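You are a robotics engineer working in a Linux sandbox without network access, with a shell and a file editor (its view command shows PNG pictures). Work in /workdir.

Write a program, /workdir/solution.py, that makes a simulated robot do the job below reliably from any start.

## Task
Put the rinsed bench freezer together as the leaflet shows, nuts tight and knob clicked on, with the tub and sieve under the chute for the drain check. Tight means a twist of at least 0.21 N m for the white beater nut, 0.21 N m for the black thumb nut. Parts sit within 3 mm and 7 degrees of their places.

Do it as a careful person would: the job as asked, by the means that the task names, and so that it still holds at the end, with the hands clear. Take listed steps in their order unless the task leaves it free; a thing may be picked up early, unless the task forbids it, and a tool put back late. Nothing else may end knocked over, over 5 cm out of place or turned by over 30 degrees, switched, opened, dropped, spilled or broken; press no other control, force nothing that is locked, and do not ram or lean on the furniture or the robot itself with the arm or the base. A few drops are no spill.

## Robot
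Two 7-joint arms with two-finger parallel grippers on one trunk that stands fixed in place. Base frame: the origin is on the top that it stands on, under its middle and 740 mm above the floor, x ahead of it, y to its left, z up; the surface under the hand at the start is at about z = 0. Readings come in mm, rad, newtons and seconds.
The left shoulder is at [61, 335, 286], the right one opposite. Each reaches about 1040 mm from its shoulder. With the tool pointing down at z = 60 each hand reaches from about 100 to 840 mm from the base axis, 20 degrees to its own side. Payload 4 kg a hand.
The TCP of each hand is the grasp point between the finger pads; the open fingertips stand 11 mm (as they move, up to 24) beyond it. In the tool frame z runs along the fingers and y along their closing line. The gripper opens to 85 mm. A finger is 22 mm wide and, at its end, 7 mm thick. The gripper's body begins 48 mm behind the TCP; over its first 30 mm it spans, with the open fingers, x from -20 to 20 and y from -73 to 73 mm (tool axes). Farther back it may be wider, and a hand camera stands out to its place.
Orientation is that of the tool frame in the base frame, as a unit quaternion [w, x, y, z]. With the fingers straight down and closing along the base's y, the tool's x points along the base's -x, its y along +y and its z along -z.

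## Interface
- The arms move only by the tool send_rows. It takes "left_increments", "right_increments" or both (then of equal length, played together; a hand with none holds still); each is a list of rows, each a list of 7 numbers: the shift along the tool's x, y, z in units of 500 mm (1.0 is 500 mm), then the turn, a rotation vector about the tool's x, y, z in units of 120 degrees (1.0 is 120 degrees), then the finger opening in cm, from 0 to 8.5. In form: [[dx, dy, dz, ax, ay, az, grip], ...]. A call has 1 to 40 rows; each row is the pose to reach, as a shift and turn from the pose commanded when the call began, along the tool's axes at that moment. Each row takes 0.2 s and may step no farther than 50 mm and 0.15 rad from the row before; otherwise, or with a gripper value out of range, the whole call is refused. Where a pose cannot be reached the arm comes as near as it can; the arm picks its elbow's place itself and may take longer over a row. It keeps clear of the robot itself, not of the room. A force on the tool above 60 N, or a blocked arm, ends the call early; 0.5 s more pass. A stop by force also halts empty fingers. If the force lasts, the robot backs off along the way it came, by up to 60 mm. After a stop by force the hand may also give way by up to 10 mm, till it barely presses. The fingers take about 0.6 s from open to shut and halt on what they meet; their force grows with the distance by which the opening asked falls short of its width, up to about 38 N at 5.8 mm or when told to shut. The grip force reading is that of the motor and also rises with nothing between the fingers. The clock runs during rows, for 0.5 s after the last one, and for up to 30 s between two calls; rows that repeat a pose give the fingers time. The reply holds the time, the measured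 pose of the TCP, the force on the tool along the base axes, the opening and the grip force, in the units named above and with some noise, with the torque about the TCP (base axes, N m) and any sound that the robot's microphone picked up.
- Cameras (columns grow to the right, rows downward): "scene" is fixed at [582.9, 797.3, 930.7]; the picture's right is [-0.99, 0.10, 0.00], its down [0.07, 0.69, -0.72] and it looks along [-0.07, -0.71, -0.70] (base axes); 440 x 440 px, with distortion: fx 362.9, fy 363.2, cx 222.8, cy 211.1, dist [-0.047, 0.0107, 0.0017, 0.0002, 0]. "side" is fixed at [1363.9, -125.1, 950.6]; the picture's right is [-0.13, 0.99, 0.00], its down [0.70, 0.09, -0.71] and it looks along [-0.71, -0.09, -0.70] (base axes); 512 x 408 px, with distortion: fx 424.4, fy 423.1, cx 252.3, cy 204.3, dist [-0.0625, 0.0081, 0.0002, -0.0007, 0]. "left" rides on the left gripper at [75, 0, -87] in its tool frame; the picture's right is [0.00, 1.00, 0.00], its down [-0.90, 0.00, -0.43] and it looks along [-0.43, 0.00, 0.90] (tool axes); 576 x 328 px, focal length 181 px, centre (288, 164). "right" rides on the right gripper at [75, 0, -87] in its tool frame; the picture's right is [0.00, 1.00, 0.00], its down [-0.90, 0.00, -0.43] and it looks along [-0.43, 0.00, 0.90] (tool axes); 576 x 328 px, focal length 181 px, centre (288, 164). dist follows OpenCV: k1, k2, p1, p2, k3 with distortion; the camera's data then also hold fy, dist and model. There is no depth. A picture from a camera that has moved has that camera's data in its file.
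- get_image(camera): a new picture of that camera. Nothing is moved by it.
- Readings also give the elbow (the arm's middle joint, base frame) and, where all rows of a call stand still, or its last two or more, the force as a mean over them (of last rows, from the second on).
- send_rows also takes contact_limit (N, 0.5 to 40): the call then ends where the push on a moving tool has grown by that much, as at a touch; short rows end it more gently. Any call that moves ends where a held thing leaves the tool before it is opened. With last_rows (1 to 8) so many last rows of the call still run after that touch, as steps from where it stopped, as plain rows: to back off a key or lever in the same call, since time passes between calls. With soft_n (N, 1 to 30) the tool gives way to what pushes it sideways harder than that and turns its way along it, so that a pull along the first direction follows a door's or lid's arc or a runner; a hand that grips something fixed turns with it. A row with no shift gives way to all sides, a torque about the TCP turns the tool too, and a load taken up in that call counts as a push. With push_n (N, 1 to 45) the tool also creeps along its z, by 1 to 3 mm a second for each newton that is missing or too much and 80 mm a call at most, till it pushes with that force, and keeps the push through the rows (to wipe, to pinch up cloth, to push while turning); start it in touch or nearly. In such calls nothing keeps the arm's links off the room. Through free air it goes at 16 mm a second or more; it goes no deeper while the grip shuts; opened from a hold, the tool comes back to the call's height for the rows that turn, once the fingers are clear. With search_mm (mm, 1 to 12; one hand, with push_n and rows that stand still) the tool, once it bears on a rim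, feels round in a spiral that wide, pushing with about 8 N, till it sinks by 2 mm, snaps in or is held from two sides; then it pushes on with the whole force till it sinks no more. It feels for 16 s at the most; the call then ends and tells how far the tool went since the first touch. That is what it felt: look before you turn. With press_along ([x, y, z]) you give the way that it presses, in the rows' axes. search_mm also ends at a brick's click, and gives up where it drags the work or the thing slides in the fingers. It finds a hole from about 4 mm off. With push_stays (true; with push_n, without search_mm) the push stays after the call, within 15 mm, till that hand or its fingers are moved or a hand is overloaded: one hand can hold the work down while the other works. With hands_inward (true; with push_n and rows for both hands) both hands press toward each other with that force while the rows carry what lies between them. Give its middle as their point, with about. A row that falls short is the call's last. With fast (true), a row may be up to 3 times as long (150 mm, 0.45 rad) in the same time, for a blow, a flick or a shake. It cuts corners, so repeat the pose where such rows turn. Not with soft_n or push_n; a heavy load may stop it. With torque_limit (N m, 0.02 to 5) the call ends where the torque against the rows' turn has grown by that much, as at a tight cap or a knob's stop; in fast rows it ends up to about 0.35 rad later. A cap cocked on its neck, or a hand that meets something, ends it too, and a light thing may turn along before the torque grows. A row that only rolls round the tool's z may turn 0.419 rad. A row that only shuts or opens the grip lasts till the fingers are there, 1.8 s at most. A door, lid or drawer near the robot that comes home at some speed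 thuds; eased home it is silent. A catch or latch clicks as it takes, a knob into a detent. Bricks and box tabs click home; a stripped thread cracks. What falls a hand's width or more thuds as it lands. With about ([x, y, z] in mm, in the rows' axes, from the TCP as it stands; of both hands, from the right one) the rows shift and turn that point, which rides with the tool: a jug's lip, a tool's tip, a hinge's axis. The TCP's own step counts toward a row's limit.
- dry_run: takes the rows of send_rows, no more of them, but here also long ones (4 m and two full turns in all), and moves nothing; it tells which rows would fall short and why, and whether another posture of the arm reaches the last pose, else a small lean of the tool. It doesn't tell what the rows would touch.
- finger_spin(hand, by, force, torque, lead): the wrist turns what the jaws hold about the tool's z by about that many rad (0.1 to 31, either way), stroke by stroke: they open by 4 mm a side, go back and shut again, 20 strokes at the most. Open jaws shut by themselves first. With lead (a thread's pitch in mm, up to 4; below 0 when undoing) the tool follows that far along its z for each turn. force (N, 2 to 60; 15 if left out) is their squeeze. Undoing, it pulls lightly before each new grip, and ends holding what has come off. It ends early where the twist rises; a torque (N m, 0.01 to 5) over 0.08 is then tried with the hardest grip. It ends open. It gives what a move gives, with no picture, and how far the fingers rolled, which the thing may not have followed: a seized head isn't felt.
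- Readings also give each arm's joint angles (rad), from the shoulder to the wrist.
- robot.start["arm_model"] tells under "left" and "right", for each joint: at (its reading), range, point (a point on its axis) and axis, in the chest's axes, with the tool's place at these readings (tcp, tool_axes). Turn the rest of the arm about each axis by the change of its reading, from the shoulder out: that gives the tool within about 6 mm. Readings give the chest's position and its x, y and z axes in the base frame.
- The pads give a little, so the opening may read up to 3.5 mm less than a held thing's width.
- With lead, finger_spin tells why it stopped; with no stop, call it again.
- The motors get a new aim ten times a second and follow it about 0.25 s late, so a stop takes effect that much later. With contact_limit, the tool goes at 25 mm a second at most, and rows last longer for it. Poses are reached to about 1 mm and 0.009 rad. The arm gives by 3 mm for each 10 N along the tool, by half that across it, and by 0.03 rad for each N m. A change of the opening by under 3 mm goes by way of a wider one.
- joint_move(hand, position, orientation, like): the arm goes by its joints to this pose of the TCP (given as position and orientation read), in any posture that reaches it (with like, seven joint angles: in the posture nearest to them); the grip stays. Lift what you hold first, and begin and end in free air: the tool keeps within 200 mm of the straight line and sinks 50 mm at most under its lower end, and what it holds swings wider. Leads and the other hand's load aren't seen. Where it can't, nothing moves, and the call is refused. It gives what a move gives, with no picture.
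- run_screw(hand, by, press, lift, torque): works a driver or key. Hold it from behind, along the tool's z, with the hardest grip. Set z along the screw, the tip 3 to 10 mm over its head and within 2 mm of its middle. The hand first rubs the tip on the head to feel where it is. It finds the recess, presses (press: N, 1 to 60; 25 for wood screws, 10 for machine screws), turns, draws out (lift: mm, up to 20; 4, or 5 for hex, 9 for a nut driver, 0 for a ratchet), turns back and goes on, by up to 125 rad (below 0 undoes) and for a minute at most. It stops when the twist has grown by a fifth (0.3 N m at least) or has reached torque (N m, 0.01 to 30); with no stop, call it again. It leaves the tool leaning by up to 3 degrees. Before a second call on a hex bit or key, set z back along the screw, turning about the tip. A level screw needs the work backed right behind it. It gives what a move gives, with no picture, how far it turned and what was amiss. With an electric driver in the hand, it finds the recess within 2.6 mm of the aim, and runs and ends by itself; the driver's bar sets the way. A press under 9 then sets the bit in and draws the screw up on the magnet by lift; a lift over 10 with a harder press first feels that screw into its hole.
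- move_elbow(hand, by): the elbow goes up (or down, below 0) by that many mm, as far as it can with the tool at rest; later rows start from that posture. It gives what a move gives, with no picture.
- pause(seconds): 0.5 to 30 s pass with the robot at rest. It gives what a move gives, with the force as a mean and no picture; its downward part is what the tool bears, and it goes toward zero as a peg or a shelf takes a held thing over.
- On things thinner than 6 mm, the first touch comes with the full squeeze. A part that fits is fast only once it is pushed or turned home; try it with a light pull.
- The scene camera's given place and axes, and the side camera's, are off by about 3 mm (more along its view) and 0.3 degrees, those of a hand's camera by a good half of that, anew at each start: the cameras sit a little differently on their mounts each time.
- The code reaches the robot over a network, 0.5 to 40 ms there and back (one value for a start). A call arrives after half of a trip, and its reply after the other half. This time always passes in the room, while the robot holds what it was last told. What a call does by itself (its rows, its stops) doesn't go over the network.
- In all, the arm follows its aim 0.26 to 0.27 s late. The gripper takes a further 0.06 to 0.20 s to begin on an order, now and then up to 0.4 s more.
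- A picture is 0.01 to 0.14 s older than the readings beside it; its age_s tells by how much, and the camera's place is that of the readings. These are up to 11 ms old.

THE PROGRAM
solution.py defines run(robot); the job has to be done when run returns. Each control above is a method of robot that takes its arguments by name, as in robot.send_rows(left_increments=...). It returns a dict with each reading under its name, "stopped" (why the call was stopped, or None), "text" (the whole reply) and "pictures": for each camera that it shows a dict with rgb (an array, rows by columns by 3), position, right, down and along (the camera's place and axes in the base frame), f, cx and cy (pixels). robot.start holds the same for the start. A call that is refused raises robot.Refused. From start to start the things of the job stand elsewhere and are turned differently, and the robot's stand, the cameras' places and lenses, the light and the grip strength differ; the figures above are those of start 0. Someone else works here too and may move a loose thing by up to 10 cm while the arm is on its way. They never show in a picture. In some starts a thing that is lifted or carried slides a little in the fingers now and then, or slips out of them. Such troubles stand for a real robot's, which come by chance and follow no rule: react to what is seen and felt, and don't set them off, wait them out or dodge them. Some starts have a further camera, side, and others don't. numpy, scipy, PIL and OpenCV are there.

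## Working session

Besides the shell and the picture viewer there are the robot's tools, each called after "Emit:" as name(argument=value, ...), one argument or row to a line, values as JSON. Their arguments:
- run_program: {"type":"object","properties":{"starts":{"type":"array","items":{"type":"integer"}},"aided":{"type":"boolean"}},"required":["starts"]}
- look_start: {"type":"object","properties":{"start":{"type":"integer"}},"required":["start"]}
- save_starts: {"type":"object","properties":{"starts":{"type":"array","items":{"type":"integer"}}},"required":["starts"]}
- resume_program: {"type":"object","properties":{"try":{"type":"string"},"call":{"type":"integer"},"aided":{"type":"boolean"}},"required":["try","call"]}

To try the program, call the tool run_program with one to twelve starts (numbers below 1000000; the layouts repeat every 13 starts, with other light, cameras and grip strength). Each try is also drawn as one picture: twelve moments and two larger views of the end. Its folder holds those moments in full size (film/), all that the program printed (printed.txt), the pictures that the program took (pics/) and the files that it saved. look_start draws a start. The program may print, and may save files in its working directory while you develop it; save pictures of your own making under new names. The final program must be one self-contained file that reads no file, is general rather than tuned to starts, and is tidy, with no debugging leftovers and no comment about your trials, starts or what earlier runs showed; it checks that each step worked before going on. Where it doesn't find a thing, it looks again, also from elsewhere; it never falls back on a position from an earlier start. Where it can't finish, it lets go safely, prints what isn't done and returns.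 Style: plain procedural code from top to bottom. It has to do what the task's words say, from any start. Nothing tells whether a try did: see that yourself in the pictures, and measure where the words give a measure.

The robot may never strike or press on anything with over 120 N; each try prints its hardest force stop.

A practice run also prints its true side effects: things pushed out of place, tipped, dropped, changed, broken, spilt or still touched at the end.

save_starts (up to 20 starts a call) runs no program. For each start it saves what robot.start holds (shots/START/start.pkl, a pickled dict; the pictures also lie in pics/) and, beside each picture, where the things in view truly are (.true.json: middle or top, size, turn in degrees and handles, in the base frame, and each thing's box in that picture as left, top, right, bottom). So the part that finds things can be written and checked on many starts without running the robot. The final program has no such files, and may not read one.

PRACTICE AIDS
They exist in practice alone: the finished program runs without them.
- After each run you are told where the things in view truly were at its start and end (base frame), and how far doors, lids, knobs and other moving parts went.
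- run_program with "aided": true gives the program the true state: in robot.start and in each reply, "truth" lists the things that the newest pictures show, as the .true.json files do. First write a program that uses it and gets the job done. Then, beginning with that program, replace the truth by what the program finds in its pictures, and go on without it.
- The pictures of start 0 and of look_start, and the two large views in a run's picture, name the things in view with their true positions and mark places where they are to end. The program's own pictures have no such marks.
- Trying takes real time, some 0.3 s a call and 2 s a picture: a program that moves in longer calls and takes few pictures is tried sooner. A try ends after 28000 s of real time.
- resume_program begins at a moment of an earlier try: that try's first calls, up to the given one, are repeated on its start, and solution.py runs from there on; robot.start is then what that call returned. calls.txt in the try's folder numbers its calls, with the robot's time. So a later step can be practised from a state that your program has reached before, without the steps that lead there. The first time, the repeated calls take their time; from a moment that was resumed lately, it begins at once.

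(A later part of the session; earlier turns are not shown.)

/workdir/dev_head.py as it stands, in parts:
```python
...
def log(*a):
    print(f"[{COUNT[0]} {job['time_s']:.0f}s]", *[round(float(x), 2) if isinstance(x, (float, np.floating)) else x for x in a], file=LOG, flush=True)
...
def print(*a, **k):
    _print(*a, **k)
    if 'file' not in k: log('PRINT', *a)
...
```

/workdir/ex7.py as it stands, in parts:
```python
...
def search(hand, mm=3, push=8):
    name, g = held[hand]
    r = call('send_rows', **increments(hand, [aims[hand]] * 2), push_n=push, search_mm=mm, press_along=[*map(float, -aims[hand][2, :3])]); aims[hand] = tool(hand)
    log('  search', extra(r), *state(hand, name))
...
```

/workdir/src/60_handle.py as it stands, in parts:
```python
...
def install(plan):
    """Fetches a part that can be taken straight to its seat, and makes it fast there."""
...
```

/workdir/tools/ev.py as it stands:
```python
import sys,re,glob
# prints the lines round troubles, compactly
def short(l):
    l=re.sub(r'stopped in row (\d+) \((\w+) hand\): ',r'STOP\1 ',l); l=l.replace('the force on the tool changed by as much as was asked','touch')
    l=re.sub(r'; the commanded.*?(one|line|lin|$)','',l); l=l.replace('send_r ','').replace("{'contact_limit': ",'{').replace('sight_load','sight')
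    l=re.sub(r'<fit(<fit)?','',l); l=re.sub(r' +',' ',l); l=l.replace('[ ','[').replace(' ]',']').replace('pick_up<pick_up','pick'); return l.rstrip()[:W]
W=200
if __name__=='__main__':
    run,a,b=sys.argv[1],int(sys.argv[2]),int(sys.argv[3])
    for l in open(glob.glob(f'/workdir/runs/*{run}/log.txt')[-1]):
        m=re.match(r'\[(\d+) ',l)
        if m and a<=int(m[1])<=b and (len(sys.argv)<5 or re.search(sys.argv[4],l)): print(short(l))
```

```bash
cd /workdir; python3 tools/ev.py 024_start43 200 215 | cut -c1-170; python3 tools/ev.py 024_start43 252 276 | cut -c1-230; grep -c PRINT runs/024_start43/log.txt; grep "PRINT\|STATE\|PICK" runs/024_start43/log.txt | grep -v Also | sed -n '14,45p' | cut -c1-150
```

```text
[200 585s] . travel<pick r [681.1 -411.9 62.3] w 63.8 F [-0.3 -0.6 -0.5]
[201 587s] . arrive<pick r {6} [681.2 -410. 28.5] w 63.8 F [-0.1 0.1 1.3]
[202 589s] . set_fingers<pick r [681.8 -409.6 28.7] w 39.8 F [-0.5 0.2 1.5]
[203 590s] . arrive<pick r {12} [680.9 -409.5 57.5] w 39.8 F [0.5 0. -1.] load [36. -458.3 28.8] t0
[204 592s] . travel<carry<insert r [609.2 -299.9 157.9] w 0.0 F [0.8 2.4 3.4] load [77.5 -327.8 129.5] t0 STOP7 the held thing left the tool
[204 592s] PRINT Trying again: the right hand was stopped on its way: STOP7 the held thing left the tool
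[204 592s] PRINT Also: the lid has slipped out of the fingers
[205 594s] . set_fingers<recover r [609.3 -300.1 158.1] w 49.8 F [-0.2 0.7 -0.6]
[206 596s] . recover r {10} [609.3 -303.4 185.1] w 49.8 F [-0.8 -0.3 -0.1]
[207 598s] . travel<look_round<seek r [673.1 -314.5 269.3] w 49.8 F [-0.6 -0.6 0.2]
[210 601s] . travel<look_round<seek r [536.1 -244.6 268.8] w 49.8 F [-0.6 0. -0.4]
[213 603s] . travel<look_round<seek r [541.7 -392.8 269.9] w 49.8 F [0.3 0. -0.7]
[215 604s] FOUND lid [683.8 -412.8 0. -0. 0. 43.5] TRUE-est [0.2 -0.2 -0.] tilt 0 yaw -1
[215 604s] STOCK [('lid', [684, -413, 44, 0]), ('rack', [724, -180, 140, 0]), ('gate', [725, -180, -40, 0])]
[215 604s] PICK lid right lean 0 rolls 49 103 open 64 51 [683.8 -412.8 0.] -> [356.7 -137.1 178.]
[253 656s] FIT lid inspect<install [-0.3 0.8 0.5 0.3 -0. 0.1] 0.57 TRUE-est [0.3 -0.9 -0.] tilt 0 yaw 0
[253 656s] STATE 253 lid
[253 656s] PICK black nut 1 left lean 30 rolls -18 -14 open 49.6 36.6 [18.5 208.4 -0.] -> [-43.3 172.9 0.]
[254 662s] . travel<look_closely<locate l [220.7 142.1 468.7] w 50.0 F [0.4 1. -0.1] left hand out of reach, approached as far as the arm can: row 18 (row 18: joint 6 at its end (1 is at the shoulder)
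[255 663s] . straighten<travel<look_closely l joint_ [220.9 142. 468.6] w 50.0 F [0. -0.1 0.6]
[256 667s] . travel<look_closely<locate l [199.8 137.3 474.9] w 50.0 F [-0.3 0. -0.5] left hand out of reach, approached as far as the arm can: row 2 (row 2: joint 6 at its end (1 is at the shoulder);
[257 668s] . straighten<travel<look_closely l joint_ [200. 137.5 474.9] w 50.0 F [0.5 0.6 -0.5]
[258 669s] . travel<look_closely<locate l [198.4 136.6 477.] w 50.0 F [0.3 0.2 -0.2] left hand out of reach, approached as far as the arm can: row 1 (row 1: joint 6 at its end (1 is at the shoulder); 
[259 670s] . straighten<travel<look_closely l joint_ [198.5 136.6 476.9] w 50.0 F [0.5 0.2 0.1]
[260 670s] . travel<look_closely<locate l [197.3 135.4 478.4] w 50.0 F [0.4 0.5 -0.3] left hand out of reach, approached as far as the arm can: row 1 (row 1: joint 6 at its end (1 is at the shoulder);
[260 670s] PRINT Trying again: the left hand does not get to [16. 207. 72.]
[261 672s] . set_fingers<recover l [197.3 135.4 478.3] w 58.0 F [0.2 -1. -0.3]
[262 672s] . recover l {10} [197.2 135.5 479.2] w 58.0 F [-0.6 -1.2 0.3] left hand out of reach, approached as far as the arm can: row 1 (row 1: joint 6 at its end (1 is at the shoulder); short by 30.
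[262 672s] PRINT Also: the left hand does not get to [197. 135. 508.]
[263 673s] . set_fingers<recover l [198. 135.4 479.2] w 66.0 F [-0.1 0. -0.3]
[264 674s] . recover l {10} [198.8 134.3 481.4] w 66.0 F [0.2 -0.7 0.1] left hand out of reach, approached as far as the arm can: row 1 (row 1: joint 6 at its end (1 is at the shoulder); short by 27.0
[264 674s] PRINT Also: the left hand does not get to [198. 135. 509.]
[265 675s] . set_fingers<recover l [198.8 134.3 481.3] w 74.0 F [-0.3 0.4 0.9]
[266 676s] . recover l {10} [198.8 134. 482.2] w 74.4 F [-0.6 0. 0.5] left hand out of reach, approached as far as the arm can: row 1 (row 1: joint 6 at its end (1 is at the shoulder); short by 29.0 m
[266 676s] PRINT Also: the left hand does not get to [199. 134. 511.]
[267 676s] . set_fingers<recover l [198.8 134.1 482.2] w 81.9 F [-0.8 -0.6 -0.4]
[268 677s] . recover l {10} [198.8 134.3 483.4] w 82.5 F [-0.5 -0.4 -0.7] left hand out of reach, approached as far as the arm can: row 1 (row 1: joint 6 at its end (1 is at the shoulder); short by 29
[268 677s] PRINT Also: the left hand does not get to [199. 134. 512.]
[268 677s] PICK black nut 1 left lean 30 rolls 21 -30 open 49.6 36.6 [18.5 208.4 -0.] -> [-43.3 172.9 0.]
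[269 680s] . travel<look_closely<locate l [195.5 132.5 483.4] w 50.5 F [0.4 0. -0.3] left hand out of reach, approached as far as the arm can: row 1 (row 1: joint 6 at its end (1 is at the shoulder); 
[270 681s] . straighten<travel<look_closely l joint_ [195.6 132.5 483.4] w 50.5 F [0.1 -0.4 0.1]
[271 681s] . travel<look_closely<locate l [192.6 131.3 483.1] w 50.5 F [0. -0.9 -1.] left hand out of reach, approached as far as the arm can: row 1 (row 1: joint 6 at its end (1 is at the shoulder); 
[272 682s] . straighten<travel<look_closely l joint_ [192.5 131.4 483.1] w 50.5 F [0.2 -0.5 0.4]
[273 683s] . travel<look_closely<locate l [190.4 130.4 482.1] w 50.5 F [-0.1 -0.1 0.] left hand out of reach, approached as far as the arm can: row 1 (row 1: joint 6 at its end (1 is at the shoulder);
[274 684s] . straighten<travel<look_closely l joint_ [190.3 130.3 482.1] w 50.5 F [0.7 -0.1 -0.8]
[275 685s] . travel<look_closely<locate l [187.5 129.5 481.7] w 50.5 F [-1.1 0.9 1.2] left hand out of reach, approached as far as the arm can: row 1 (row 1: joint 6 at its end (1 is at the shoulder);
[275 685s] PRINT Trying again: the left hand does not get to [20. 206. 72.]
[276 686s] . set_fingers<recover l [187.5 129.5 481.7] w 58.3 F [-0.6 -0.1 -0.5]
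23
[195 578s] PICK lid right lean 0 rolls 50 103 open 64 51 [ 706.3 -437.3    0. ] -> [ 356.7 -137.1  178. ]
[204 592s] PRINT Trying again: the right hand was stopped on its way: stopped in row 7 (right hand): the held thing left the tool; the commanded pose 
[215 604s] PICK lid right lean 0 rolls 49 103 open 64 51 [ 683.8 -412.8    0. ] -> [ 356.7 -137.1  178. ]
[253 656s] STATE 253 lid
[253 656s] PICK black nut 1 left lean 30 rolls -18 -14 open 49.6 36.6 [ 18.5 208.4  -0. ] -> [-43.3 172.9   0. ]
[260 670s] PRINT Trying again: the left hand does not get to [ 16. 207.  72.]
[268 677s] PICK black nut 1 left lean 30 rolls 21 -30 open 49.6 36.6 [ 18.5 208.4  -0. ] -> [-43.3 172.9   0. ]
[275 685s] PRINT Trying again: the left hand does not get to [ 20. 206.  72.]
[283 692s] PICK black nut 1 left lean 40 rolls -26 -26 open 49.6 36.6 [ 18.5 208.4  -0. ] -> [-43.3 172.9   0. ]
[290 700s] PRINT Trying again: the left hand does not get to [  7. 208.  71.]
[298 706s] PICK black nut 1 left lean 40 rolls 28 33 open 49.6 36.6 [ 18.5 208.4  -0. ] -> [ 26.7 142.9   0. ]
[305 714s] PRINT Trying again: the left hand does not get to [ 29. 203.  71.]
[313 721s] PICK black nut 1 right lean 20 rolls 13 4 open 49.6 36.6 [ 18.5 208.4  -0. ] -> [-43.3 172.9   0. ]
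[329 751s] PICK black nut 1 right lean 0 rolls 3 -3 open 49.6 36.6 [-42.3 173.2   0. ] -> [306.4 -58.8 190.5]
[348 908s] STATE 348 black nut 1
[348 908s] PICK black nut 2 left lean 30 rolls 1 19 open 49.6 36.6 [195.  325.9  -0. ] -> [266.7 312.9   0. ]
[361 933s] PICK black nut 2 right lean 0 rolls 3 -6 open 49.6 36.6 [266.2 313.1   0. ] -> [ 434.8 -187.7  190.5]
[385 1176s] STATE 385 black nut 2
[409 1368s] PICK hopper right lean 10 rolls 48 -2 open 79 66 [184.3 -80.2   0. ] -> [ 331.1 -162.5  186. ]
[427 1394s] STATE 427 hopper
[427 1394s] PICK guard left lean 40 rolls 0 19 open 33.5 20.5 [143.1 376.9  -0. ] -> [266.7 302.9   0. ]
[440 1420s] PICK guard right lean 0 rolls 3 -2 open 33.5 17.5 [267.1 303.4   0. ] -> [ 331.1 -162.5  218. ]
[459 1452s] STATE 459 guard
[459 1452s] PICK cover right lean 0 rolls 7 -2 open 39 26 [113.4 107.5  -0. ] -> [ 331.1 -162.5  238. ]
[484 1530s] STATE 484 cover
[484 1530s] PICK gate right lean 0 rolls -53 -81 open 34 18 [ 724.6 -179.7    8. ] -> [437.  -57.1  90. ]
[505 1560s] STATE 505 gate
[505 1560s] PICK knob left lean 40 rolls -1 18 open 48.5 35.5 [124.3 275.4  -0. ] -> [246.7 302.9   0. ]
[519 1590s] PICK knob right lean 0 rolls 1 -6 open 48.5 35.5 [247.  302.7   0. ] -> [437.  -57.1 178. ]
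[538 1624s] STATE 538 knob
[538 1624s] PICK pan right lean 0 rolls 82 14 open 25 12 [387.2 102.3  -0. ] -> [492.7  -1.6   4. ]
[558 1657s] STATE 558 pan
```

```bash
cd /workdir; sed -i 's/^W=200/W=int(__import__("os").environ.get("W",200))/' tools/ev.py; W=330 python3 tools/ev.py 024_start44 452 486 | grep -v "look_round\|FIT"; grep "PRINT\|STATE\|PICK" runs/024_start44/log.txt | grep -v Also | tail -22 | cut -c1-150
```

```text
[452 1491s] . travel<carry<set_down l [151.8 -196.3 265.9] w 46.0 F [0.9 0. -1.3] load [-193.6 56.2 231.2] t0
[453 1492s] . straighten<travel<carry l joint_ [152.1 -196.3 265.8] w 46.0 F [-0.2 0.1 -0.6] load [-193.2 56.2 231.2] t0
[454 1493s] . travel<carry<set_down l [145.7 -188.7 248.8] w 46.0 F [0.3 0.7 -1.1] load [-201.1 67.3 214.1] t0 left hand out of reach, approached as far as the arm can: row 4 (row 4: the arm would meet the other arm; short by 7.0 mm and 0.105 rad)
[455 1494s] . travel<carry<set_down l [145.7 -188.4 263.7] w 46.0 F [-1. 0.1 -0.5] load [-201.1 67.5 229.] t0
[456 1495s] . straighten<travel<carry l joint_ [145.7 -188.5 263.4] w 46.0 F [-0.2 -0.5 -1.] load [-201. 67.4 228.8] t0
[457 1496s] . travel<carry<set_down l [144.7 -187.5 263.6] w 46.0 F [0. -0.4 -1.3] load [-202.6 69. 228.9] t0 left hand out of reach, approached as far as the arm can: row 2 (row 2: the arm would meet the other arm; short by 10.0 mm and 0.175 rad)
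[458 1497s] . travel<carry<set_down l [144.6 -187.5 263.4] w 46.0 F [0. -0.1 -1.9] load [-202.6 69.1 228.7] t0
[459 1497s] PRINT The left arm keeps its posture: it found no way there; nothing moved
[460 1498s] . travel<carry<set_down l [144.6 -187.5 263.5] w 46.0 F [-0.2 -0.3 -1.] load [-202.6 69.1 228.8] t0 left hand out of reach, approached as far as the arm can: row 1 (row 1: the arm would meet the other arm; short by 3.0 mm and 0.122 rad)
[460 1498s] PRINT Trying again: the left hand does not get to [109. -127. 47.]
[461 1500s] . travel<carry<set_down l [155.9 -209.6 217.1] w 46.0 F [0. 0.5 -1.5] load [-189.6 38. 182.5] t0
[464 1508s] . arrive<carry<set_down l {6} [156.1 -207.5 43.4] w 46.0 F [0.5 0.2 -1.7] load [-189.5 39.8 8.8] t0
[465 1511s] . set_down<recover l {4} [157.9 -209.8 34.6] w 46.0 F [0.7 -0.2 -0.2] load [-187.5 37.3 0.1] t0 STOP9 touch
[466 1512s] . set_fingers<let_go<set_down l [157.9 -209.8 34.6] w 52.5 F [0.5 0.2 -0.3]
[467 1513s] . rise<let_go<set_down l {10} [158. -209.7 54.6] w 52.5 F [0.2 -0.2 -0.1]
[467 1513s] PICK chute left lean 20 rolls -107 150 open 68 55 [167.4 -213.2 0.] -> [100.3 -127.9 0.]
[468 1522s] . travel<look_closely<locate l [157.4 -211. 132.9] w 68.5 F [-0.9 -0.2 0.]
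[469 1523s] . arrive<look_closely<locate l {6} [158. -209.7 135.2] w 68.5 F [-0.3 0.4 0.1]
[472 1525s] . travel<pick l [158.2 -210. 64.7] w 68.5 F [0.3 0.3 -0.3]
[473 1527s] . arrive<pick l {6} [159.7 -210.5 34.7] w 68.5 F [0.1 -0.2 -0.2]
[474 1528s] . set_fingers<pick l [159.3 -210.6 35.] w 46.1 F [-0.2 0.4 -0.6]
[475 1530s] . arrive<pick l {12} [159.2 -208.5 65.] w 46.1 F [0. -0.5 -1.7] load [-187.5 39.5 30.] t0
[476 1533s] . travel<carry<set_down l [150.8 -198.9 206.6] w 46.1 F [0.1 -0.5 -2.3] load [-195.8 53.7 171.6] t0 left hand out of reach, approached as far as the arm can: row 9 (row 9: the arm would meet the other arm; short by 3.0 mm and 0.105 rad)
[477 1534s] . travel<carry<set_down l [150. -198.3 263.9] w 46.1 F [0.4 0.1 -1.8] load [-196.6 54.3 228.9] t0
[478 1534s] . straighten<travel<carry l joint_ [150.7 -198.9 263.4] w 46.1 F [-0.1 0.4 -0.6] load [-195.9 53.7 228.4] t0
[479 1536s] . travel<carry<set_down l [146.7 -192.7 253.1] w 46.1 F [0.3 0.2 -1.4] load [-201. 62.5 218.1] t0 left hand out of reach, approached as far as the arm can: row 3 (row 3: the arm would meet the other arm; short by 3.0 mm and 0.052 rad)
[480 1536s] . travel<carry<set_down l [147.8 -192.5 264.6] w 46.1 F [0.3 -0.7 -1.4] load [-199.9 62.6 229.6] t0
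[481 1537s] . straighten<travel<carry l joint_ [146.3 -193. 264.2] w 46.1 F [-0.8 0.3 -1.2] load [-201.4 62.1 229.2] t0
[482 1538s] . travel<carry<set_down l [145.8 -191.6 263.8] w 46.1 F [0.1 0.7 -1.1] load [-202.2 63.9 228.8] t0 left hand out of reach, approached as far as the arm can: row 1 (row 1: the arm would meet the other arm; short by 2.0 mm and 0.087 rad)
[483 1539s] . travel<carry<set_down l [145.4 -192.2 263.6] w 46.1 F [-0.3 -0.6 -1.4] load [-202.5 63.2 228.6] t0
[484 1540s] . straighten<travel<carry l joint_ [145.6 -192.1 263.6] w 46.1 F [-0.7 0.9 -1.7] load [-202.3 63.3 228.6] t0
[485 1540s] . travel<carry<set_down l [146.4 -191.4 264.3] w 46.1 F [-0.4 1.1 -0.9] load [-201.6 64.1 229.3] t0 left hand out of reach, approached as far as the arm can: row 1 (row 1: the arm would meet the other arm; short by 3.0 mm and 0.122 rad)
[485 1540s] PRINT Trying again: the left hand does not get to [103. -120. 47.]
[486 1543s] . travel<carry<set_down l [158.7 -210.6 219.1] w 46.1 F [1. 0.2 -1.9] load [-188. 37.4 184.1] t0
[440 1460s] PICK chute left lean 20 rolls -108 98 open 68 55 [ 171.1 -212.1    0. ] -> [  99.7 -131.8    0. ]
[459 1497s] PRINT The left arm keeps its posture: it found no way there; nothing moved
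[460 1498s] PRINT Trying again: the left hand does not get to [ 109. -127.   47.]
[467 1513s] PICK chute left lean 20 rolls -107 150 open 68 55 [ 167.4 -213.2    0. ] -> [ 100.3 -127.9    0. ]
[485 1540s] PRINT Trying again: the left hand does not get to [ 103. -120.   47.]
[492 1556s] PICK chute left lean 20 rolls -106 -91 open 68 55 [ 169.  -213.4    0. ] -> [  34.2 -184.4    0. ]
[506 1582s] PICK chute right lean 30 rolls 30 -8 open 68 55 [  34.4 -182.9    0. ] -> [ 502.8 -249.3   71. ]
[514 1605s] PRINT Trying again: the right hand does not get to [  54. -193.   94.]
[522 1612s] PICK chute right lean 30 rolls 30 -8 open 68 55 [  34.4 -182.9    0. ] -> [ 502.8 -249.3   71. ]
[529 1618s] PRINT Trying again: the right hand does not get to [  22. -179.  134.]
[537 1624s] PICK chute right lean 30 rolls 30 -8 open 68 55 [  34.4 -182.9    0. ] -> [ 502.8 -249.3   71. ]
[544 1631s] PRINT Trying again: the right hand does not get to [  22. -179.  134.]
[552 1637s] PICK chute right lean 30 rolls 30 -8 open 68 55 [  34.4 -182.9    0. ] -> [ 502.8 -249.3   71. ]
[556 1640s] PRINT The right arm keeps its posture: it found no way there; nothing moved
[558 1640s] PRINT The right arm keeps its posture: it found no way there; nothing moved
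[559 1641s] PRINT Trying again: the right hand does not get to [  22. -179.  134.]
[567 1648s] PICK chute left lean 0 rolls 77 -21 open 68 55 [  34.4 -182.9    0. ] -> [  90. -138.    0.]
[574 1661s] PRINT Trying again: the right hand does not get to [ 390. -590.  340.]
[576 1664s] PICK chute left lean 0 rolls 77 -21 open 68 55 [  34.4 -182.9    0. ] -> [  90. -138.    0.]
[593 1706s] PICK chute right lean 20 rolls -5 -8 open 68 55 [  89.5 -138.     0. ] -> [ 502.8 -249.3   71. ]
[613 1742s] STATE 613 chute
[613 1742s] PRINT The freezer is put together.
```

```bash
cd /workdir; W=300 python3 tools/ev.py 024_start38 165 172;  W=300 python3 tools/ev.py 024_start38 300 318; echo; W=300 python3 tools/ev.py 024_start37 199 206; echo; python3 tools/ev.py 024_start40 298 304
```

```text
[165 312s] . travel<look_closely<locate r [566. -296.4 64.6] w 50.1 F [0.6 0. -0.5]
[166 312s] . arrive<look_closely<locate r {6} [565.7 -291.9 66.1] w 50.1 F [0. 0.6 0.3]
[168 313s] FIT white nut settle<locate<pick_up [0.6 -0.1 0. 0. 0. -0.] 0.66 TRUE-est [-0.9 -0.9 -0.] tilt 0
[169 314s] . travel<pick r [616.2 -290.9 56.9] w 50.1 F [0.3 0.2 0.]
[170 316s] . arrive<pick r {6} [615.7 -292.1 31.7] w 50.1 F [-0.1 -0.3 1.4] STOP1 touch
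[171 317s] . arrive<pick r {6} [615.6 -291.3 32.] w 50.1 F [0.1 -0.8 1.2] STOP1 touch
[171 317s] PRINT Trying again: the fingers met something on their way to the white nut
[172 318s] . set_fingers<recover r [616.4 -291.5 31.8] w 58.0 F [-0.2 0. 0.2]
[300 1157s] . arrive<pick l {12} [161.3 -175.5 85.6] w 58.2 F [0.6 -0.2 0.7] load [-189.8 73. 30.2] t0
[301 1159s] . travel<carry<insert l [184. -188.7 239.3] w 58.2 F [-0.2 -0.6 -0.1] load [-167. 62.6 183.9] t0 left hand out of reach, approached as far as the arm can: row 9 (row 9: the arm would meet the other arm; short by 7.0 mm and 0.157 rad)
[302 1160s] . travel<carry<insert l [183. -186.7 284.1] w 58.2 F [0.6 0.3 -1.] load [-168. 64.6 228.7] t0
[303 1161s] . straighten<travel<carry l joint_ [183.6 -188.9 284.4] w 58.2 F [0. 0. 0.1] load [-167.4 62.4 229.] t0
[304 1162s] . travel<carry<insert l [190.7 -192.8 283.4] w 58.2 F [-0.3 -0.3 -0.5] load [-160.6 59.3 228.] t0 left hand out of reach, approached as far as the arm can: row 2 (row 2: the arm would meet the other arm; short by 3.0 mm and 0.07 rad)
[305 1163s] . travel<carry<insert l [191.1 -192.8 284.2] w 58.2 F [-0.9 0.6 -0.3] load [-160.3 59.2 228.8] t0
[306 1164s] . straighten<travel<carry l joint_ [191. -192.8 284.3] w 58.2 F [-0.2 0.7 0.3] load [-160.4 59.2 228.9] t0
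[307 1165s] . travel<carry<insert l [191.1 -192.9 284.2] w 58.2 F [-0.8 -0.7 -0.4] load [-160.4 59. 228.8] t0 left hand out of reach, approached as far as the arm can: row 1 (row 1: the arm would meet the other arm; short by 6.0 mm and 0.122 rad)
[308 1165s] . straighten<travel<carry l joint_ [191.1 -192.8 284.1] w 58.2 F [0.3 0.4 -0.5] load [-160.4 59.1 228.7] t0
[309 1166s] . travel<carry<insert l [191.2 -192.9 284.1] w 58.2 F [0.1 0.8 -0.4] load [-160.3 59.1 228.7] t0 left hand out of reach, approached as far as the arm can: row 1 (row 1: the arm would meet the other arm; short by 5.0 mm and 0.122 rad)
[309 1166s] PRINT Trying again: the left hand does not get to [323. -248. 264.]
[310 1168s] . travel<carry<set_down l [162.7 -175.6 212.] w 58.2 F [0.3 1. 0.] load [-188.2 72.9 156.6] t0
[311 1175s] . arrive<carry<set_down l {6} [163.6 -173.1 66.3] w 58.2 F [-0.5 1.4 0.1] load [-187.4 75. 10.9] t0
[312 1177s] . set_down<recover l {4} [161.3 -174.7 55.5] w 58.2 F [1. -0.5 -0.7] load [-189.8 73.6 0.1] t0 STOP9 touch
[313 1178s] . set_fingers<let_go<set_down l [161.3 -174.7 55.5] w 62.7 F [0.1 -0.3 0.]
[314 1180s] . rise<let_go<set_down l {10} [161.6 -174.5 75.3] w 62.7 F [0.3 0. 0.1]
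[314 1180s] PICK hopper left lean 20 rolls -105 117 open 79 66 [165.7 -176. 0.] -> [319.2 -250.1 186.]
[315 1182s] . travel<look_closely<locate l [149.5 -170.9 103.2] w 78.7 F [-0.5 0.7 0.1]
[317 1183s] FIT hopper settle<locate<pick_up [0.9 0.5 0. -0. -0. -0.] 0.7 TRUE-est [-0.5 0.4 -0.] tilt 0
[318 1184s] . travel<pick l [162.7 -173.3 89.2] w 78.7 F [0.3 0.8 0.2]

[199 554s] . arrive<tighten<tighten r {6} [353.5 -249.8 177.8] w 39.8 F [-0.3 -0.4 0.8]
[200 566s] . spin<spin<tighten r finger {'by': 31.0, 'torque': 0.3} [354.6 -250.5 178.2] w 38.9 F [-0.1 0. 0.3] the twist at the wrist rose to the torque asked for fingers rolled: 0.175 / strokes: 2
[200 566s] SPIN white nut (np.float64(0.027852115041081683), True) [354.1 -249.5 149.4]
[201 567s] . rise<tighten<tighten r {10} [354.2 -250.4 197.9] w 38.9 F [-0.5 0.3 -0.6]
[201 567s] PICK lid right lean 0 rolls -30 -107 open 64 51 [403.6 -687.2 0.] -> [354.1 -249.5 178.]
[202 571s] . travel<look_closely<locate r [388.8 -610.6 99.6] w 64.3 F [0. 0. 0.4]
[203 573s] . arrive<look_closely<locate r {6} [390.1 -609.3 71.9] w 64.3 F [0.1 -0.8 -0.1]
[205 574s] FIT lid settle<locate<pick_up [-4.1 -1.1 0. 0. 0. 0.5] 0.06 TRUE-est [-69.5 36.3 -0.] tilt 0 yaw -3
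[205 574s] PRINT Trying again: the lid is not where it was
[206 575s] . set_fingers<recover r [389.9 -609.4 71.4] w 72.9 F [-0.5 1. 0.1]

[298 832s] . travel<look_closely<locate r [356.5 217.1 65.9] w 49.7 F [0. 0.2 0.2]
[300 833s] FIT black nut 2 settle<locate<pick_up [1.2 -0.6 -0. 0. 0. 0.] 0.68 TRUE-est [-0.6 0. -0.] tilt 0
[301 834s] . travel<pick r [379.2 288.4 63.6] w 49.7 F [-0.2 -0.3 -0.4]
[302 836s] . arrive<pick r {6} [378.4 290.3 27.5] w 49.7 F [0.3 -0.4 -0.1]
[303 838s] . set_fingers<pick r [378.4 290.2 27.6] w 0.0 F [0.2 0.5 -0.8]
[303 838s] PRINT Trying again: the fingers did not shut on the black nut 2 as they should
[304 839s] . set_fingers<recover r [378.4 290.3 27.6] w 36.1 F [0.6 -0.1 -0.5]
```

```bash
cd /workdir; W=170 python3 tools/ev.py 024_start35 186 215 | cut -c1-170;  W=170 python3 tools/ev.py 024_start35 216 305 'STOP|FIT|PICK|PRINT' | awk 'NR<6||NR>20'| cut -c1-170; W=200 python3 tools/ev.py 024_start38 173 190 'FIT|STOCK|FOUND'
```

```text
[186 535s] . rise<tighten<tighten r {10} [355.9 -249.3 199.3] w 42.3 F [-0.7 0.4 -0.1]
[186 535s] PICK lid right lean 0 rolls 45 -107 open 64 51 [388.3 -708.6 0.] -> [354.7 -250.6 178.]
[187 540s] . travel<look_closely<locate r [317.6 -701. 73.6] w 64.3 F [-0.1 0. 0.3]
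[188 541s] . arrive<look_closely<locate r {6} [315.8 -698.9 71.1] w 64.3 F [-0.3 -0.5 -0.1]
[190 542s] FIT lid settle<locate<pick_up [0.2 0. 0. -0. 0. 0.2] 0.52 TRUE-est [0.5 0.6 -0.] tilt 0 yaw -0
[191 544s] . travel<pick r [384.7 -744.9 55.4] w 64.3 F [-0.2 -1.5 -0.1]
[192 545s] . arrive<pick r {6} [382.5 -744.6 31.8] w 64.0 F [-0.5 0.2 -0.2]
[193 547s] . set_fingers<pick r [382.8 -744.9 32.1] w 40.2 F [0.1 0.9 0.8]
[194 549s] . arrive<pick r {12} [382.4 -744.2 61.] w 40.2 F [-0.2 -0.1 -1.6] load [33.8 -457.5 28.8] t0
[195 553s] . travel<carry<insert r [316.1 -246.4 246.7] w 40.2 F [0. 0.2 -1.4] load [-1.9 2.9 214.7] t0
[196 554s] . travel<carry<insert r [314. -245.5 291.7] w 40.2 F [0.1 -0.2 -1.6] load [-4.1 3.9 259.6] t0
[197 554s] PRINT The right arm keeps its posture: it found no way there; nothing moved
[198 555s] . travel<carry<insert r [319.7 -248.9 248.6] w 40.2 F [-0.4 -0.4 -1.4] load [1.6 0.2 216.5] t0
[199 556s] . travel<carry<insert r [319.4 -249.5 290.3] w 40.2 F [0.1 -0.2 -1.7] load [1.3 -0.4 258.2] t0
[200 563s] . straighten<travel<carry r joint_ [317.9 -249.1 291.7] w 40.2 F [0.6 0.2 -1.] load [-0.3 0.3 259.5] t0
[201 564s] . travel<carry<insert r [319.1 -250.1 246.9] w 40.2 F [-0.1 0.8 -1.5] load [1.1 -1. 215.] t0
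[203 565s] FIT lid carry<insert<install [3.1 0.5 -0.6 -0.1 -2.4 0.3] 0.45 TRUE-est [-2.7 -0.5 0.7] tilt 0 yaw 0
[204 566s] . arrive<carry<insert r {6} [317.2 -245.6 239.4] w 40.2 F [0.1 -0.1 -2.3] load [-1.4 0.6 207.3] t0
[205 566s] . insert<install r {5} [319.3 -245.6 236.8] w 40.2 F [0.2 0.5 -1.9] load [0.8 0.6 204.8] t0
[206 569s] . insert<install r {3} [318.4 -246.7 231.9] w 40.2 F [0.4 -0.2 -0.5] load [-0.2 -0.2 199.8] t0 STOP10 touch
[207 570s] . rise<insert<install r {10} [319.8 -247.2 237.3] w 40.2 F [0.6 -0.9 -1.9] load [1.1 -0.8 205.] t0
[208 570s] . insert<install r {5} [318.1 -246.1 236.8] w 40.2 F [-0.4 0. -2.] load [-0.6 -0. 204.5] t0
[209 573s] . insert<install r {3} [317.2 -245.4 231.5] w 40.2 F [0.8 -0.2 1.2] load [-1.1 0.6 199.7] t1 STOP9 touch
[210 574s] . rise<insert<install r {10} [316.6 -245.5 237.3] w 40.2 F [-0.2 -0.4 -1.1] load [-1.8 0.6 205.4] t0
[211 574s] . insert<install r {5} [319.4 -246.4 237.2] w 40.2 F [0.3 -0.7 -0.5] load [0.9 0. 205.2] t0
[212 576s] . insert<install r {3} [318.9 -246.4 231.7] w 40.2 F [-0.4 -0.2 -0.6] load [0.4 0. 199.6] t0 STOP9 touch
[213 577s] . rise<insert<install r {10} [319.2 -246.6 236.9] w 40.2 F [-0.1 -0.2 -1.2] load [0.6 -0.6 204.8] t0
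[214 578s] . insert<install r {5} [319.4 -244.1 237.3] w 40.2 F [0.2 -0.5 -2.5] load [0.8 2.3 205.1] t0
[215 581s] . insert<install r {3} [318.7 -246. 231.6] w 40.2 F [0. -0.9 -0.4] load [0.3 0.4 199.6] t0 STOP10 touch
[279 667s] PRINT Trying again: the lid does not go in
[282 672s] FIT lid carry<set_down<recover [-1. 0.3 -0.5 -0.8 -1.9 -0.1] 0.44 TRUE-est [-2.2 -1.8 0.9] tilt 0 yaw -0
[286 682s] PICK lid right lean 0 rolls 45 -107 open 64 51 [388.4 -710.1 0.] -> [354.7 -250.6 178.]
[290 685s] FIT lid settle<locate<pick_up [-2.1 -1.2 0. -0. 0. 0.3] 0.5 TRUE-est [0.7 0.3 -0.] tilt 0 yaw -0
[297 698s] FIT lid carry<insert<install [2.5 0.1 -0.7 -1.2 -1.9 0.5] 0.49 TRUE-est [-3.1 -0.4 0.5] tilt 0 yaw -0
[182 328s] FOUND white nut [616.4 -292. 0. -0. 0. -0.] TRUE-est [-0.4 -1. -0.] tilt 0
[182 328s] STOCK [('white nut', [616, -292, 0, 0])]
[186 334s] FIT white nut settle<locate<pick_up [0.5 0. 0. 0. 0. -0.] 0.62 TRUE-est [-0.9 -1. -0.] tilt 0
```

```bash
cd /workdir; for s in 33 34 35 36 37 38 39 40 41 42 43 44; do python3 - <<E
import re
L=open('runs/024_start$s/log.txt').read().split('\n')
for i,l in enumerate(L):
    if 'FIT lid carry<insert' in l:
        pick=[x for x in L[:i] if 'PICK lid' in x][-1]
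        loc=[x for x in L[:i] if 'FIT lid settle' in x][-1]
        j=i
        n=0;last=''
        while 'let_go' not in L[j] and 'PRINT Try' not in L[j]:
            n+= "'contact_limit': 3" in L[j]; last=L[j]; j+=1
        print($s, re.search(r'rolls \S+ \S+',pick)[0], 'loc', re.sub(' +',' ',re.search(r'TRUE-est \[.*?\]',loc)[0][9:]), re.sub(' +',' ',l.split('install')[1]), 'tries',n, re.sub(' +',' ',re.search(r'load \[.*?\]',last)[0]))
E
done
```

```text
33 rolls 66 73 loc [-1.2 0.9 -0. ]  [-1.3 -0.9 -1.2 0.7 -0.1 -0.4] 0.59 TRUE-est [-2.8 -0.4 -0.2] tilt 0 yaw 0 tries 1 load [ 0.1 0. 178.1]
34 rolls 29 73 loc [-1.2 0.5 -0. ]  [-0.6 -1.1 2. -1. 0.5 -0.5] 0.47 TRUE-est [-2.4 -0.7 0.3] tilt 0 yaw 0 tries 4 load [ -0.1 0.2 178.2]
35 rolls 45 -107 loc [ 0.5 0.6 -0. ]  [ 3.1 0.5 -0.6 -0.1 -2.4 0.3] 0.45 TRUE-est [-2.7 -0.5 0.7] tilt 0 yaw 0 tries 25 load [ 2.8 -2.9 204.9]
35 rolls 45 -107 loc [ 0.7 0.3 -0. ]  [ 2.5 0.1 -0.7 -1.2 -1.9 0.5] 0.49 TRUE-est [-3.1 -0.4 0.5] tilt 0 yaw -0 tries 9 load [ 2.2 -1.2 177.9]
36 rolls -8 -107 loc [ 0.1 -0.9 -0. ]  [ 0.3 -0.2 -0.1 -0.8 -1.2 0. ] 0.46 TRUE-est [-2.6 -0.3 0.7] tilt 0 yaw 0 tries 3 load [ 1.7 -0.3 178.1]
37 rolls -27 -107 loc [ 1.3 -0.6 -0. ]  [ 1.7 0.9 -0.1 0.3 -2.8 0.5] 0.51 TRUE-est [-2.4 -0.6 0.4] tilt 0 yaw -0 tries 17 load [ 2. -1.5 177.9]
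38 rolls -39 73 loc [-0.2 -0.7 -0. ]  [ 0.6 -0.3 1.2 0.2 1.1 -1.4] 0.52 TRUE-est [-2.9 0.6 -0.2] tilt 0 yaw 0 tries 1 load [ 1.5 0.8 177.5]
39 rolls 57 112 loc [-0.3 0.6 -0. ]  [ 2. 0. -0.2 1. -1.6 -0.6] 0.48 TRUE-est [-2.5 -1.5 0.1] tilt 0 yaw 0 tries 7 load [ 1.8 1.8 178.1]
40 rolls -58 -107 loc [-1.1 -0.4 -0. ]  [ 1.9 -0.4 -0. 0.7 -2.5 0.3] 0.44 TRUE-est [-2.6 0.2 -0.3] tilt 0 yaw 0 tries 9 load [ 1.7 -1.4 178. ]
41 rolls 40 -107 loc [-1. -0.6 -0. ]  [-0.7 1.4 -0.6 -0.4 -0.4 -0. ] 0.61 TRUE-est [-2.5 0.8 0.4] tilt 0 yaw 0 tries 1 load [ 0.6 -0.5 177.9]
42 rolls -8 73 loc [ 0. 0.3 -0. ]  [-2.5 0.1 1.5 0.1 1.1 -1.4] 0.48 TRUE-est [-2.9 -0.8 -0. ] tilt 0 yaw 0 tries 1 load [ 2.1 -0.3 177.8]
43 rolls 49 103 loc [ 0. -1.1 -0. ]  [ 1.4 -0. -0.4 0.8 -1.4 -0.3] 0.48 TRUE-est [-1.2 -2.4 0.2] tilt 0 yaw -0 tries 7 load [ 1.7 0.9 180. ]
44 rolls -26 73 loc [ 0.3 -0.6 -0. ]  [ 1. -1.6 -0.6 0.6 -0.1 -0.2] 0.53 TRUE-est [-2.9 1. 0.1] tilt 0 yaw 0 tries 2 load [ 0.1 -0.6 180.3]
```

```bash
cd /workdir; cat tools/ins.py; cat tools/fits.py | head -30; python3 tools/ins.py 024 2>&1 | tail -30
```

```text
import re,glob,sys,collections
pat=sys.argv[1]
res=collections.defaultdict(list)
for f in sorted(glob.glob(f'/workdir/runs/{pat}/log.txt')):
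    run=f.split('/')[-2].split('start')[1]; name=None; seq=[]
    def flush():
        if name and seq: res[name.rstrip(' 12')].append((run,seq[:]))
    for l in open(f):
        m=re.search(r'PICK (.*?) (right|left)',l)
        if m: flush(); name=m[1]; seq=[]
        m=re.search(r'\. (glide|press)<insert.*load \[\s*(\S+)\s+(\S+)\s+(\S+?)\s*\] t(\d+)(.*)',l)
        if m and (m[1]=='press' or 'stopped' in m[6]): seq.append((m[1][0],float(m[2]),float(m[3]),float(m[4])))
    flush()
for k,v in res.items():
    ok=[s[0][3] for r,s in v if len(s)==1]
    print(k,'direct',len(ok),'z',min(ok,default=0),max(ok,default=0))
    for r,s in v:
        if len(s)>1: print('    ',r,' '.join(f'{a}({x:.1f},{y:.1f},{z:.1f})' for a,x,y,z in s[:4]))
import re,glob,sys,collections,numpy as np
np.set_printoptions(precision=1,suppress=True,linewidth=200)
pat,what=sys.argv[1:3]
res=collections.defaultdict(list)
for f in sorted(glob.glob(f'/workdir/runs/{pat}/log.txt')):
    for l in open(f):
        m=re.search(r'FIT (.*?) ('+what+r')\S* \[(.*?)\] (\S+)(?: TRUE-est \[(.*?)\])?',l)
        if m: res[m[1].rstrip(' 12')].append([*map(float,m[3].split()),float(m[4])]+([*map(float,m[5].split())] if m[5] else [0,0,0]))
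for k,v in res.items():
    v=np.array(v); t=v[:,7:]; t=t[np.abs(t).max(1)<30]
    print(f'{k:10s} n={len(v):2d} q',np.sort(v[:,6])[:4].round(2).tolist(),'med',np.median(v[:,6]).round(2),'mean',v[:,:6].mean(0),'max',np.abs(v[:,:6]).max(0),'true: mean',t.mean(0),'max',np.abs(t).max(0) if len(t) else '')
```

```bash
cd /workdir; cat > tools/ins.py <<'E'
import re,glob,sys,collections,numpy as np
np.set_printoptions(precision=1,suppress=True,linewidth=200)
# final load position in the freezer's frame before letting go, and the number of tries
res=collections.defaultdict(list)
for f in sorted(glob.glob(f'/workdir/runs/{sys.argv[1]}/log.txt')):
    name=None
    for l in open(f):
        m=re.search(r'PICK (.*?) (right|left)',l)
        if m: name=m[1]; n=0; pr=0; last=None
        m=re.search(r'\. (\w+<)?insert<install.*load \[(.*?)\]',l)
        if m: last=[*map(float,m[2].split())]; n+="'contact_limit': 3" in l; pr+='push_n' in l
        if 'STATE' in l and name and last: res[name.rstrip(' 12')].append(last+[n,pr]); name=None
for k,v in res.items():
    v=np.array(v)
    if k in('scraper','black nut'): v[:,1]=np.abs(v[:,1])
    print(f'{k:10s} n={len(v):2d} mean',v[:,:3].mean(0),'sd',v[:,:3].std(0),'z',v[:,2].min(),v[:,2].max(),'tries',v[:,3].astype(int).tolist(),'presses',int(v[:,4].sum()))
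E
python3 tools/ins.py '024*'; python3 tools/fits.py '024*' 'inspect'; python3 tools/fits.py '024*' 'carry';  python3 tools/fits.py '024*' 'settle'
```

```text
gasket     n=12 mean [  0.3  -0.1 171.4] sd [0.7 0.6 0.7] z 170.4 172.6 tries [1, 1, 1, 1, 1, 1, 1, 1, 1, 1, 1, 1] presses 0
seal       n=12 mean [-0.3 -0.1 93.9] sd [0.9 0.6 0.6] z 92.4 94.7 tries [1, 1, 1, 1, 1, 1, 1, 1, 1, 1, 1, 1] presses 7
beater     n=12 mean [ 0.2  0.2 97.9] sd [0.4 0.5 0.1] z 97.7 98.1 tries [1, 1, 1, 1, 1, 1, 1, 1, 1, 1, 1, 1] presses 0
scraper    n=24 mean [ -0.1  48.4 101.3] sd [1.3 0.7 0.3] z 100.5 102.0 tries [1, 1, 1, 1, 1, 1, 1, 1, 1, 1, 1, 1, 1, 1, 1, 1, 1, 1, 1, 1, 1, 2, 1, 1] presses 10
white nut  n=12 mean [ -0.2   0.  155.6] sd [0.5 0.8 0.3] z 155.1 156.0 tries [1, 1, 1, 1, 1, 1, 1, 1, 1, 1, 1, 1] presses 5
lid        n=12 mean [  1.3  -0.2 178.3] sd [0.8 0.9 0.8] z 177.5 180.3 tries [1, 4, 9, 3, 17, 1, 7, 9, 1, 1, 7, 2] presses 2
black nut  n=24 mean [ 19.8  91.  191. ] sd [0.6 0.5 0.5] z 189.1 191.4 tries [1, 1, 1, 1, 1, 1, 1, 1, 1, 1, 1, 1, 1, 1, 1, 1, 1, 1, 1, 1, 1, 1, 1, 1] presses 11
hopper     n=12 mean [-34.8  -0.1 186. ] sd [0.8 0.7 0.2] z 185.7 186.6 tries [1, 1, 1, 1, 1, 1, 1, 1, 1, 1, 1, 1] presses 4
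guard      n=12 mean [-35.6   0.  217.8] sd [0.6 0.6 0.2] z 217.3 218.3 tries [1, 1, 1, 1, 1, 1, 1, 1, 1, 1, 1, 1] presses 1
cover      n=12 mean [-35.6   0.4 238.1] sd [0.4 0.5 0.9] z 237.7 240.9 tries [1, 1, 1, 1, 1, 1, 1, 1, 1, 1, 2, 1] presses 3
gate       n=11 mean [113.5  -0.1  90.2] sd [0.8 1.  0.2] z 89.9 90.5 tries [2, 1, 1, 5, 3, 5, 2, 1, 1, 2, 1] presses 3
knob       n=10 mean [113.7   0.1 178.1] sd [0.3 0.3 0.2] z 177.8 178.4 tries [1, 1, 1, 1, 1, 1, 1, 1, 1, 1] presses 0
pan        n=10 mean [191.8   0.1   4. ] sd [0.7 0.5 0.2] z 3.7 4.4 tries [1, 1, 1, 1, 1, 1, 1, 1, 1, 1] presses 0
tub        n=10 mean [192.3   0.9   8.1] sd [0.8 1.2 0.6] z 7.4 9.2 tries [1, 1, 1, 1, 1, 1, 2, 1, 1, 1] presses 4
sieve      n= 9 mean [192.3  -0.1  34.3] sd [1.  0.8 1.3] z 31.4 36.0 tries [1, 1, 1, 1, 1, 1, 1, 1, 1] presses 0
chute      n= 9 mean [146.9   0.1  71.9] sd [0.4 0.5 0.3] z 71.4 72.4 tries [1, 1, 1, 1, 1, 1, 1, 1, 1] presses 6
gasket     n=12 q [0.76, 0.78, 0.79, 0.8] med 0.8 mean [ 0.4  0.  -0.8 -0.2  0.3  0. ] max [1.1 1.1 1.1 0.5 1.  0. ] true: mean [-0.4 -0.7  0. ] max [1.4 1.7 0. ]
seal       n=12 q [0.5, 0.51, 0.53, 0.55] med 0.63 mean [-0.7 -0.2 -0.9  0.   0.5  0. ] max [1.4 1.  1.5 0.2 0.7 0. ] true: mean [-0.5 -0.1  0. ] max [1.4 1.1 0. ]
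beater     n=12 q [0.73, 0.76, 0.78, 0.8] med 0.82 mean [-0.1  0.   0.2  0.   0.1 -0. ] max [0.7 0.6 1.  0.5 0.5 0.4] true: mean [-0.  0.  0.] max [1.1 1.6 0. ]
scraper    n=24 q [0.58, 0.6, 0.68, 0.68] med 0.77 mean [-0.  -0.2  0.8  0.  -0.3  0.1] max [1.  1.7 1.1 1.  0.8 1.9] true: mean [-0.1 -0.2  0.2] max [3.1 1.4 0.3]
white nut  n=12 q [0.64, 0.65, 0.66, 0.7] med 0.72 mean [0.  0.2 0.6 0.1 0.1 0. ] max [0.9 0.6 1.5 0.8 1.  0. ] true: mean [-0.4 -0.2  0.6] max [1.1 1.1 1.1]
lid        n=12 q [0.43, 0.44, 0.44, 0.46] med 0.5 mean [-0.  -0.3 -0.1  0.3 -0.   0.1] max [1.3 2.6 0.8 0.7 1.9 1.9] true: mean [-0.6 -0.2  0. ] max [1.7 1.4 0. ]
black nut  n=24 q [0.56, 0.58, 0.59, 0.59] med 0.62 mean [ 0.4  0.2 -0.9 -0.   0.4  0. ] max [1.4 0.6 2.3 0.7 1.  0. ] true: mean [ 0.1 -0.2 -0.2] max [1.2 1.1 0.4]
hopper     n=12 q [0.69, 0.71, 0.71, 0.73] med 0.75 mean [ 0.9  0.1 -0.   0.2  0.3  0. ] max [1.6 1.4 0.2 0.9 0.7 0. ] true: mean [0.9 0.1 0. ] max [2.1 1.4 0. ]
guard      n=12 q [0.72, 0.73, 0.73, 0.74] med 0.78 mean [-0.   0.2 -0.5 -0.1 -0.1  0. ] max [1.2 1.7 1.3 0.6 0.8 0. ] true: mean [ 0.1 -0.   0. ] max [0.9 1.4 0. ]
cover      n=12 q [0.75, 0.77, 0.8, 0.8] med 0.8 mean [-0.3  0.3 -0.8 -0.   0.5  0. ] max [0.9 1.2 1.3 0.3 0.8 0. ] true: mean [0.2 0.2 0. ] max [1.9 1.  0. ]
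gate       n=11 q [0.65, 0.68, 0.69, 0.69] med 0.72 mean [-0.1  0.2  0.1  0.2 -0.   0.7] max [1.1 0.9 0.6 1.  0.3 1.1] true: mean [-0.2  0.1  0. ] max [1.1 1.  0. ]
knob       n=10 q [0.62, 0.62, 0.63, 0.64] med 0.66 mean [ 0.6 -0.   0.2  0.3 -0.5  0. ] max [1.1 0.9 0.9 0.7 0.9 0. ] true: mean [0. 0. 0.] max [0. 0. 0.]
pan        n=10 q [0.68, 0.69, 0.7, 0.7] med 0.75 mean [ 0.3  0.1  0.5  0.  -0.  -0. ] max [1.3 1.4 0.9 0.4 0.4 0.8] true: mean [-0.2 -0.   0. ] max [1.9 1.7 0. ]
tub        n=12 q [0.74, 0.76, 0.77, 0.78] med 0.8 mean [ 0.9  0.9  1.  -0.2 -0.2  0. ] max [1.9 2.7 1.3 0.4 0.4 0. ] true: mean [ 0.7 -0.8  0.5] max [2.1 1.9 0.5]
sieve      n=12 q [0.39, 0.45, 0.5, 0.63] med 0.69 mean [-1.7  0.4 -0.2  0.  -0.1  0.4] max [9.  3.7 6.7 0.4 1.  1.8] true: mean [-1. -6.  0.] max [ 5.1 21.4  1.5]
chute      n= 9 q [0.67, 0.69, 0.71, 0.72] med 0.75 mean [ 0.1 -0.2  1.4  0.7  0.2  0. ] max [0.6 1.  1.6 1.1 1.1 0.2] true: mean [-0.8 -0.3  0.3] max [1.6 0.9 1.2]
gasket     n=12 q [0.57, 0.6, 0.6, 0.62] med 0.64 mean [ 0.4  0.1  0.7  0.4 -0.2  0.1] max [2.2 0.6 1.4 0.8 0.7 0.3] true: mean [ 0.2 -0.5  0.1] max [2.1 1.1 0.6]
beater     n=18 q [0.66, 0.67, 0.67, 0.67] med 0.75 mean [ 0.3  0.   0.2 -0.1  0.1  0.1] max [1.8 1.2 6.6 0.6 0.8 0.3] true: mean [ 0.1  0.  -0.6] max [1.  1.8 6.5]
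lid        n=14 q [0.44, 0.44, 0.45, 0.46] med 0.48 mean [ 0.6 -0.1 -0.   0.  -1.  -0.2] max [3.1 1.6 2.  1.2 2.8 1.4] true: mean [-2.5 -0.5  0.3] max [3.1 2.4 0.9]
pan        n=10 q [0.61, 0.63, 0.68, 0.7] med 0.71 mean [-0.3 -0.1  1.3 -0.1 -0.  -0.1] max [1.7 0.9 5.  0.6 0.5 0.5] true: mean [-0.2 -0.  -1.1] max [1.1 0.7 2.4]
tub        n=10 q [0.6, 0.61, 0.63, 0.68] med 0.7 mean [-0.7 -0.2  1.6 -1.3  0.  -0. ] max [3.1 0.5 2.8 1.9 0.9 0.3] true: mean [-0.4 -1.6 -1.1] max [2.3 2.4 1.6]
sieve      n=10 q [0.5, 0.68, 0.69, 0.69] med 0.73 mean [ 0.3  0.1  0.8  0.  -2.9  0. ] max [3.  0.6 2.9 0.3 7.9 0.8] true: mean [ 0.1 -0.6  0.8] max [0.5 2.6 5.1]
chute      n=15 q [0.7, 0.72, 0.77, 0.79] med 0.9 mean [-0.3 -0.3 -0.7  0.1 -0.2 -0. ] max [1.5 1.  4.9 0.3 5.3 0.4] true: mean [-0.2 -0.1  0.1] max [1.7 1.2 0.7]
gasket     n=12 q [0.67, 0.7, 0.7, 0.7] med 0.74 mean [0.2 0.2 0.  0.  0.  0. ] max [0.5 0.7 0.  0.  0.  0. ] true: mean [-0.4 -0.1  0. ] max [1.1 1.3 0. ]
seal       n=12 q [0.66, 0.66, 0.69, 0.7] med 0.77 mean [0.  0.3 0.  0.  0.  0. ] max [0.6 0.8 0.  0.  0.  0. ] true: mean [-0.4 -0.2  0. ] max [1.4 1.2 0. ]
beater     n=17 q [0.69, 0.72, 0.75, 0.77] med 0.8 mean [0.1 0.2 0.  0.  0.  0. ] max [0.6 1.4 0.  0.  0.  0.5] true: mean [-0.2 -0.2  0.1] max [1.4 1.2 1. ]
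rack       n=36 q [0.85, 0.86, 0.86, 0.9] med 0.93 mean [-0.   0.3  0.   0.   0.  -0.1] max [2.5 1.4 0.  0.  0.  1.2] true: mean [0. 0. 0.] max [0. 0. 0.]
scraper    n=24 q [0.53, 0.54, 0.61, 0.62] med 0.72 mean [-0.2  0.   0.   0.   0.   0. ] max [1.7 1.2 0.  0.  0.  0. ] true: mean [-0.1 -0.2 -0.3] max [1.9 1.3 0.3]
white nut  n=13 q [0.58, 0.62, 0.65, 0.66] med 0.72 mean [0.2 0.3 0.  0.  0.  0. ] max [0.6 1.4 0.  0.  0.  0. ] true: mean [-0.4 -0.1  0. ] max [1.8 1.1 0. ]
lid        n=16 q [0.06, 0.46, 0.47, 0.47] med 0.5 mean [-0.2  0.1  0.   0.   0.  -0. ] max [4.1 1.2 0.  0.  0.  0.5] true: mean [-0.2 -0.1  0. ] max [1.3 1.1 0. ]
black nut  n=32 q [0.49, 0.54, 0.55, 0.55] med 0.78 mean [-0.4  0.4  0.   0.   0.   0. ] max [3.5 1.7 0.  0.  0.  0. ] true: mean [-0.2 -0.1  0. ] max [1.6 0.9 0. ]
hopper     n=13 q [0.65, 0.7, 0.72, 0.75] med 0.85 mean [-0.2  0.5  0.   0.   0.   0. ] max [1.2 1.6 0.  0.  0.  0. ] true: mean [-0.1 -0.1  0. ] max [0.9 1.1 0. ]
guard      n=13 q [0.79, 0.82, 0.85, 0.86] med 0.86 mean [-0.2  0.4  0.   0.   0.   0. ] max [1.1 1.6 0.  0.  0.  0. ] true: mean [-0.2 -0.1  0. ] max [1.2 1.1 0. ]
cover      n=12 q [0.89, 0.9, 0.91, 0.92] med 0.94 mean [0.  0.5 0.  0.  0.  0. ] max [1.5 2.  0.  0.  0.  0. ] true: mean [-0.2 -0.2  0. ] max [1.4 1.  0. ]
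gate       n=12 q [0.44, 0.56, 0.57, 0.58] med 0.61 mean [ 0.2 -0.7  0.   0.   0.   0. ] max [1.3 1.8 0.  0.  0.  0. ] true: mean [-0.5  0.   0. ] max [1.8 1.2 0. ]
knob       n=12 q [0.4, 0.58, 0.61, 0.63] med 0.7 mean [0.  0.1 0.  0.  0.  0. ] max [1.6 1.9 0.  0.  0.  0. ] true: mean [0. 0. 0.] max [0. 0. 0.]
pan        n=10 q [0.73, 0.85, 0.88, 0.88] med 0.9 mean [-0.2  0.4  0.   0.   0.  -0.3] max [1.  1.9 0.  0.  0.  0.5] true: mean [-0.2 -0.2  0. ] max [1.4 1.2 0. ]
tub        n=10 q [0.61, 0.68, 0.71, 0.73] med 0.74 mean [-0.1  0.4  0.   0.   0.   0. ] max [1.  1.2 0.  0.  0.  0. ] true: mean [-0.3 -0.1  0.4] max [1.4 1.3 0.4]
sieve      n=31 q [0.34, 0.35, 0.36, 0.4] med 0.73 mean [0.1 0.  0.  0.  0.  0. ] max [1.7 9.1 0.  0.  0.  1.2] true: mean [-0.5 -0.3  0.4] max [1.5 3.4 5.3]
chute      n=15 q [0.69, 0.71, 0.73, 0.74] med 0.76 mean [-0.1  0.3  0.   0.   0.   0.2] max [1.3 1.1 0.  0.  0.  1. ] true: mean [ 0.  -0.1  0.1] max [1.3 1.5 0.2]
```

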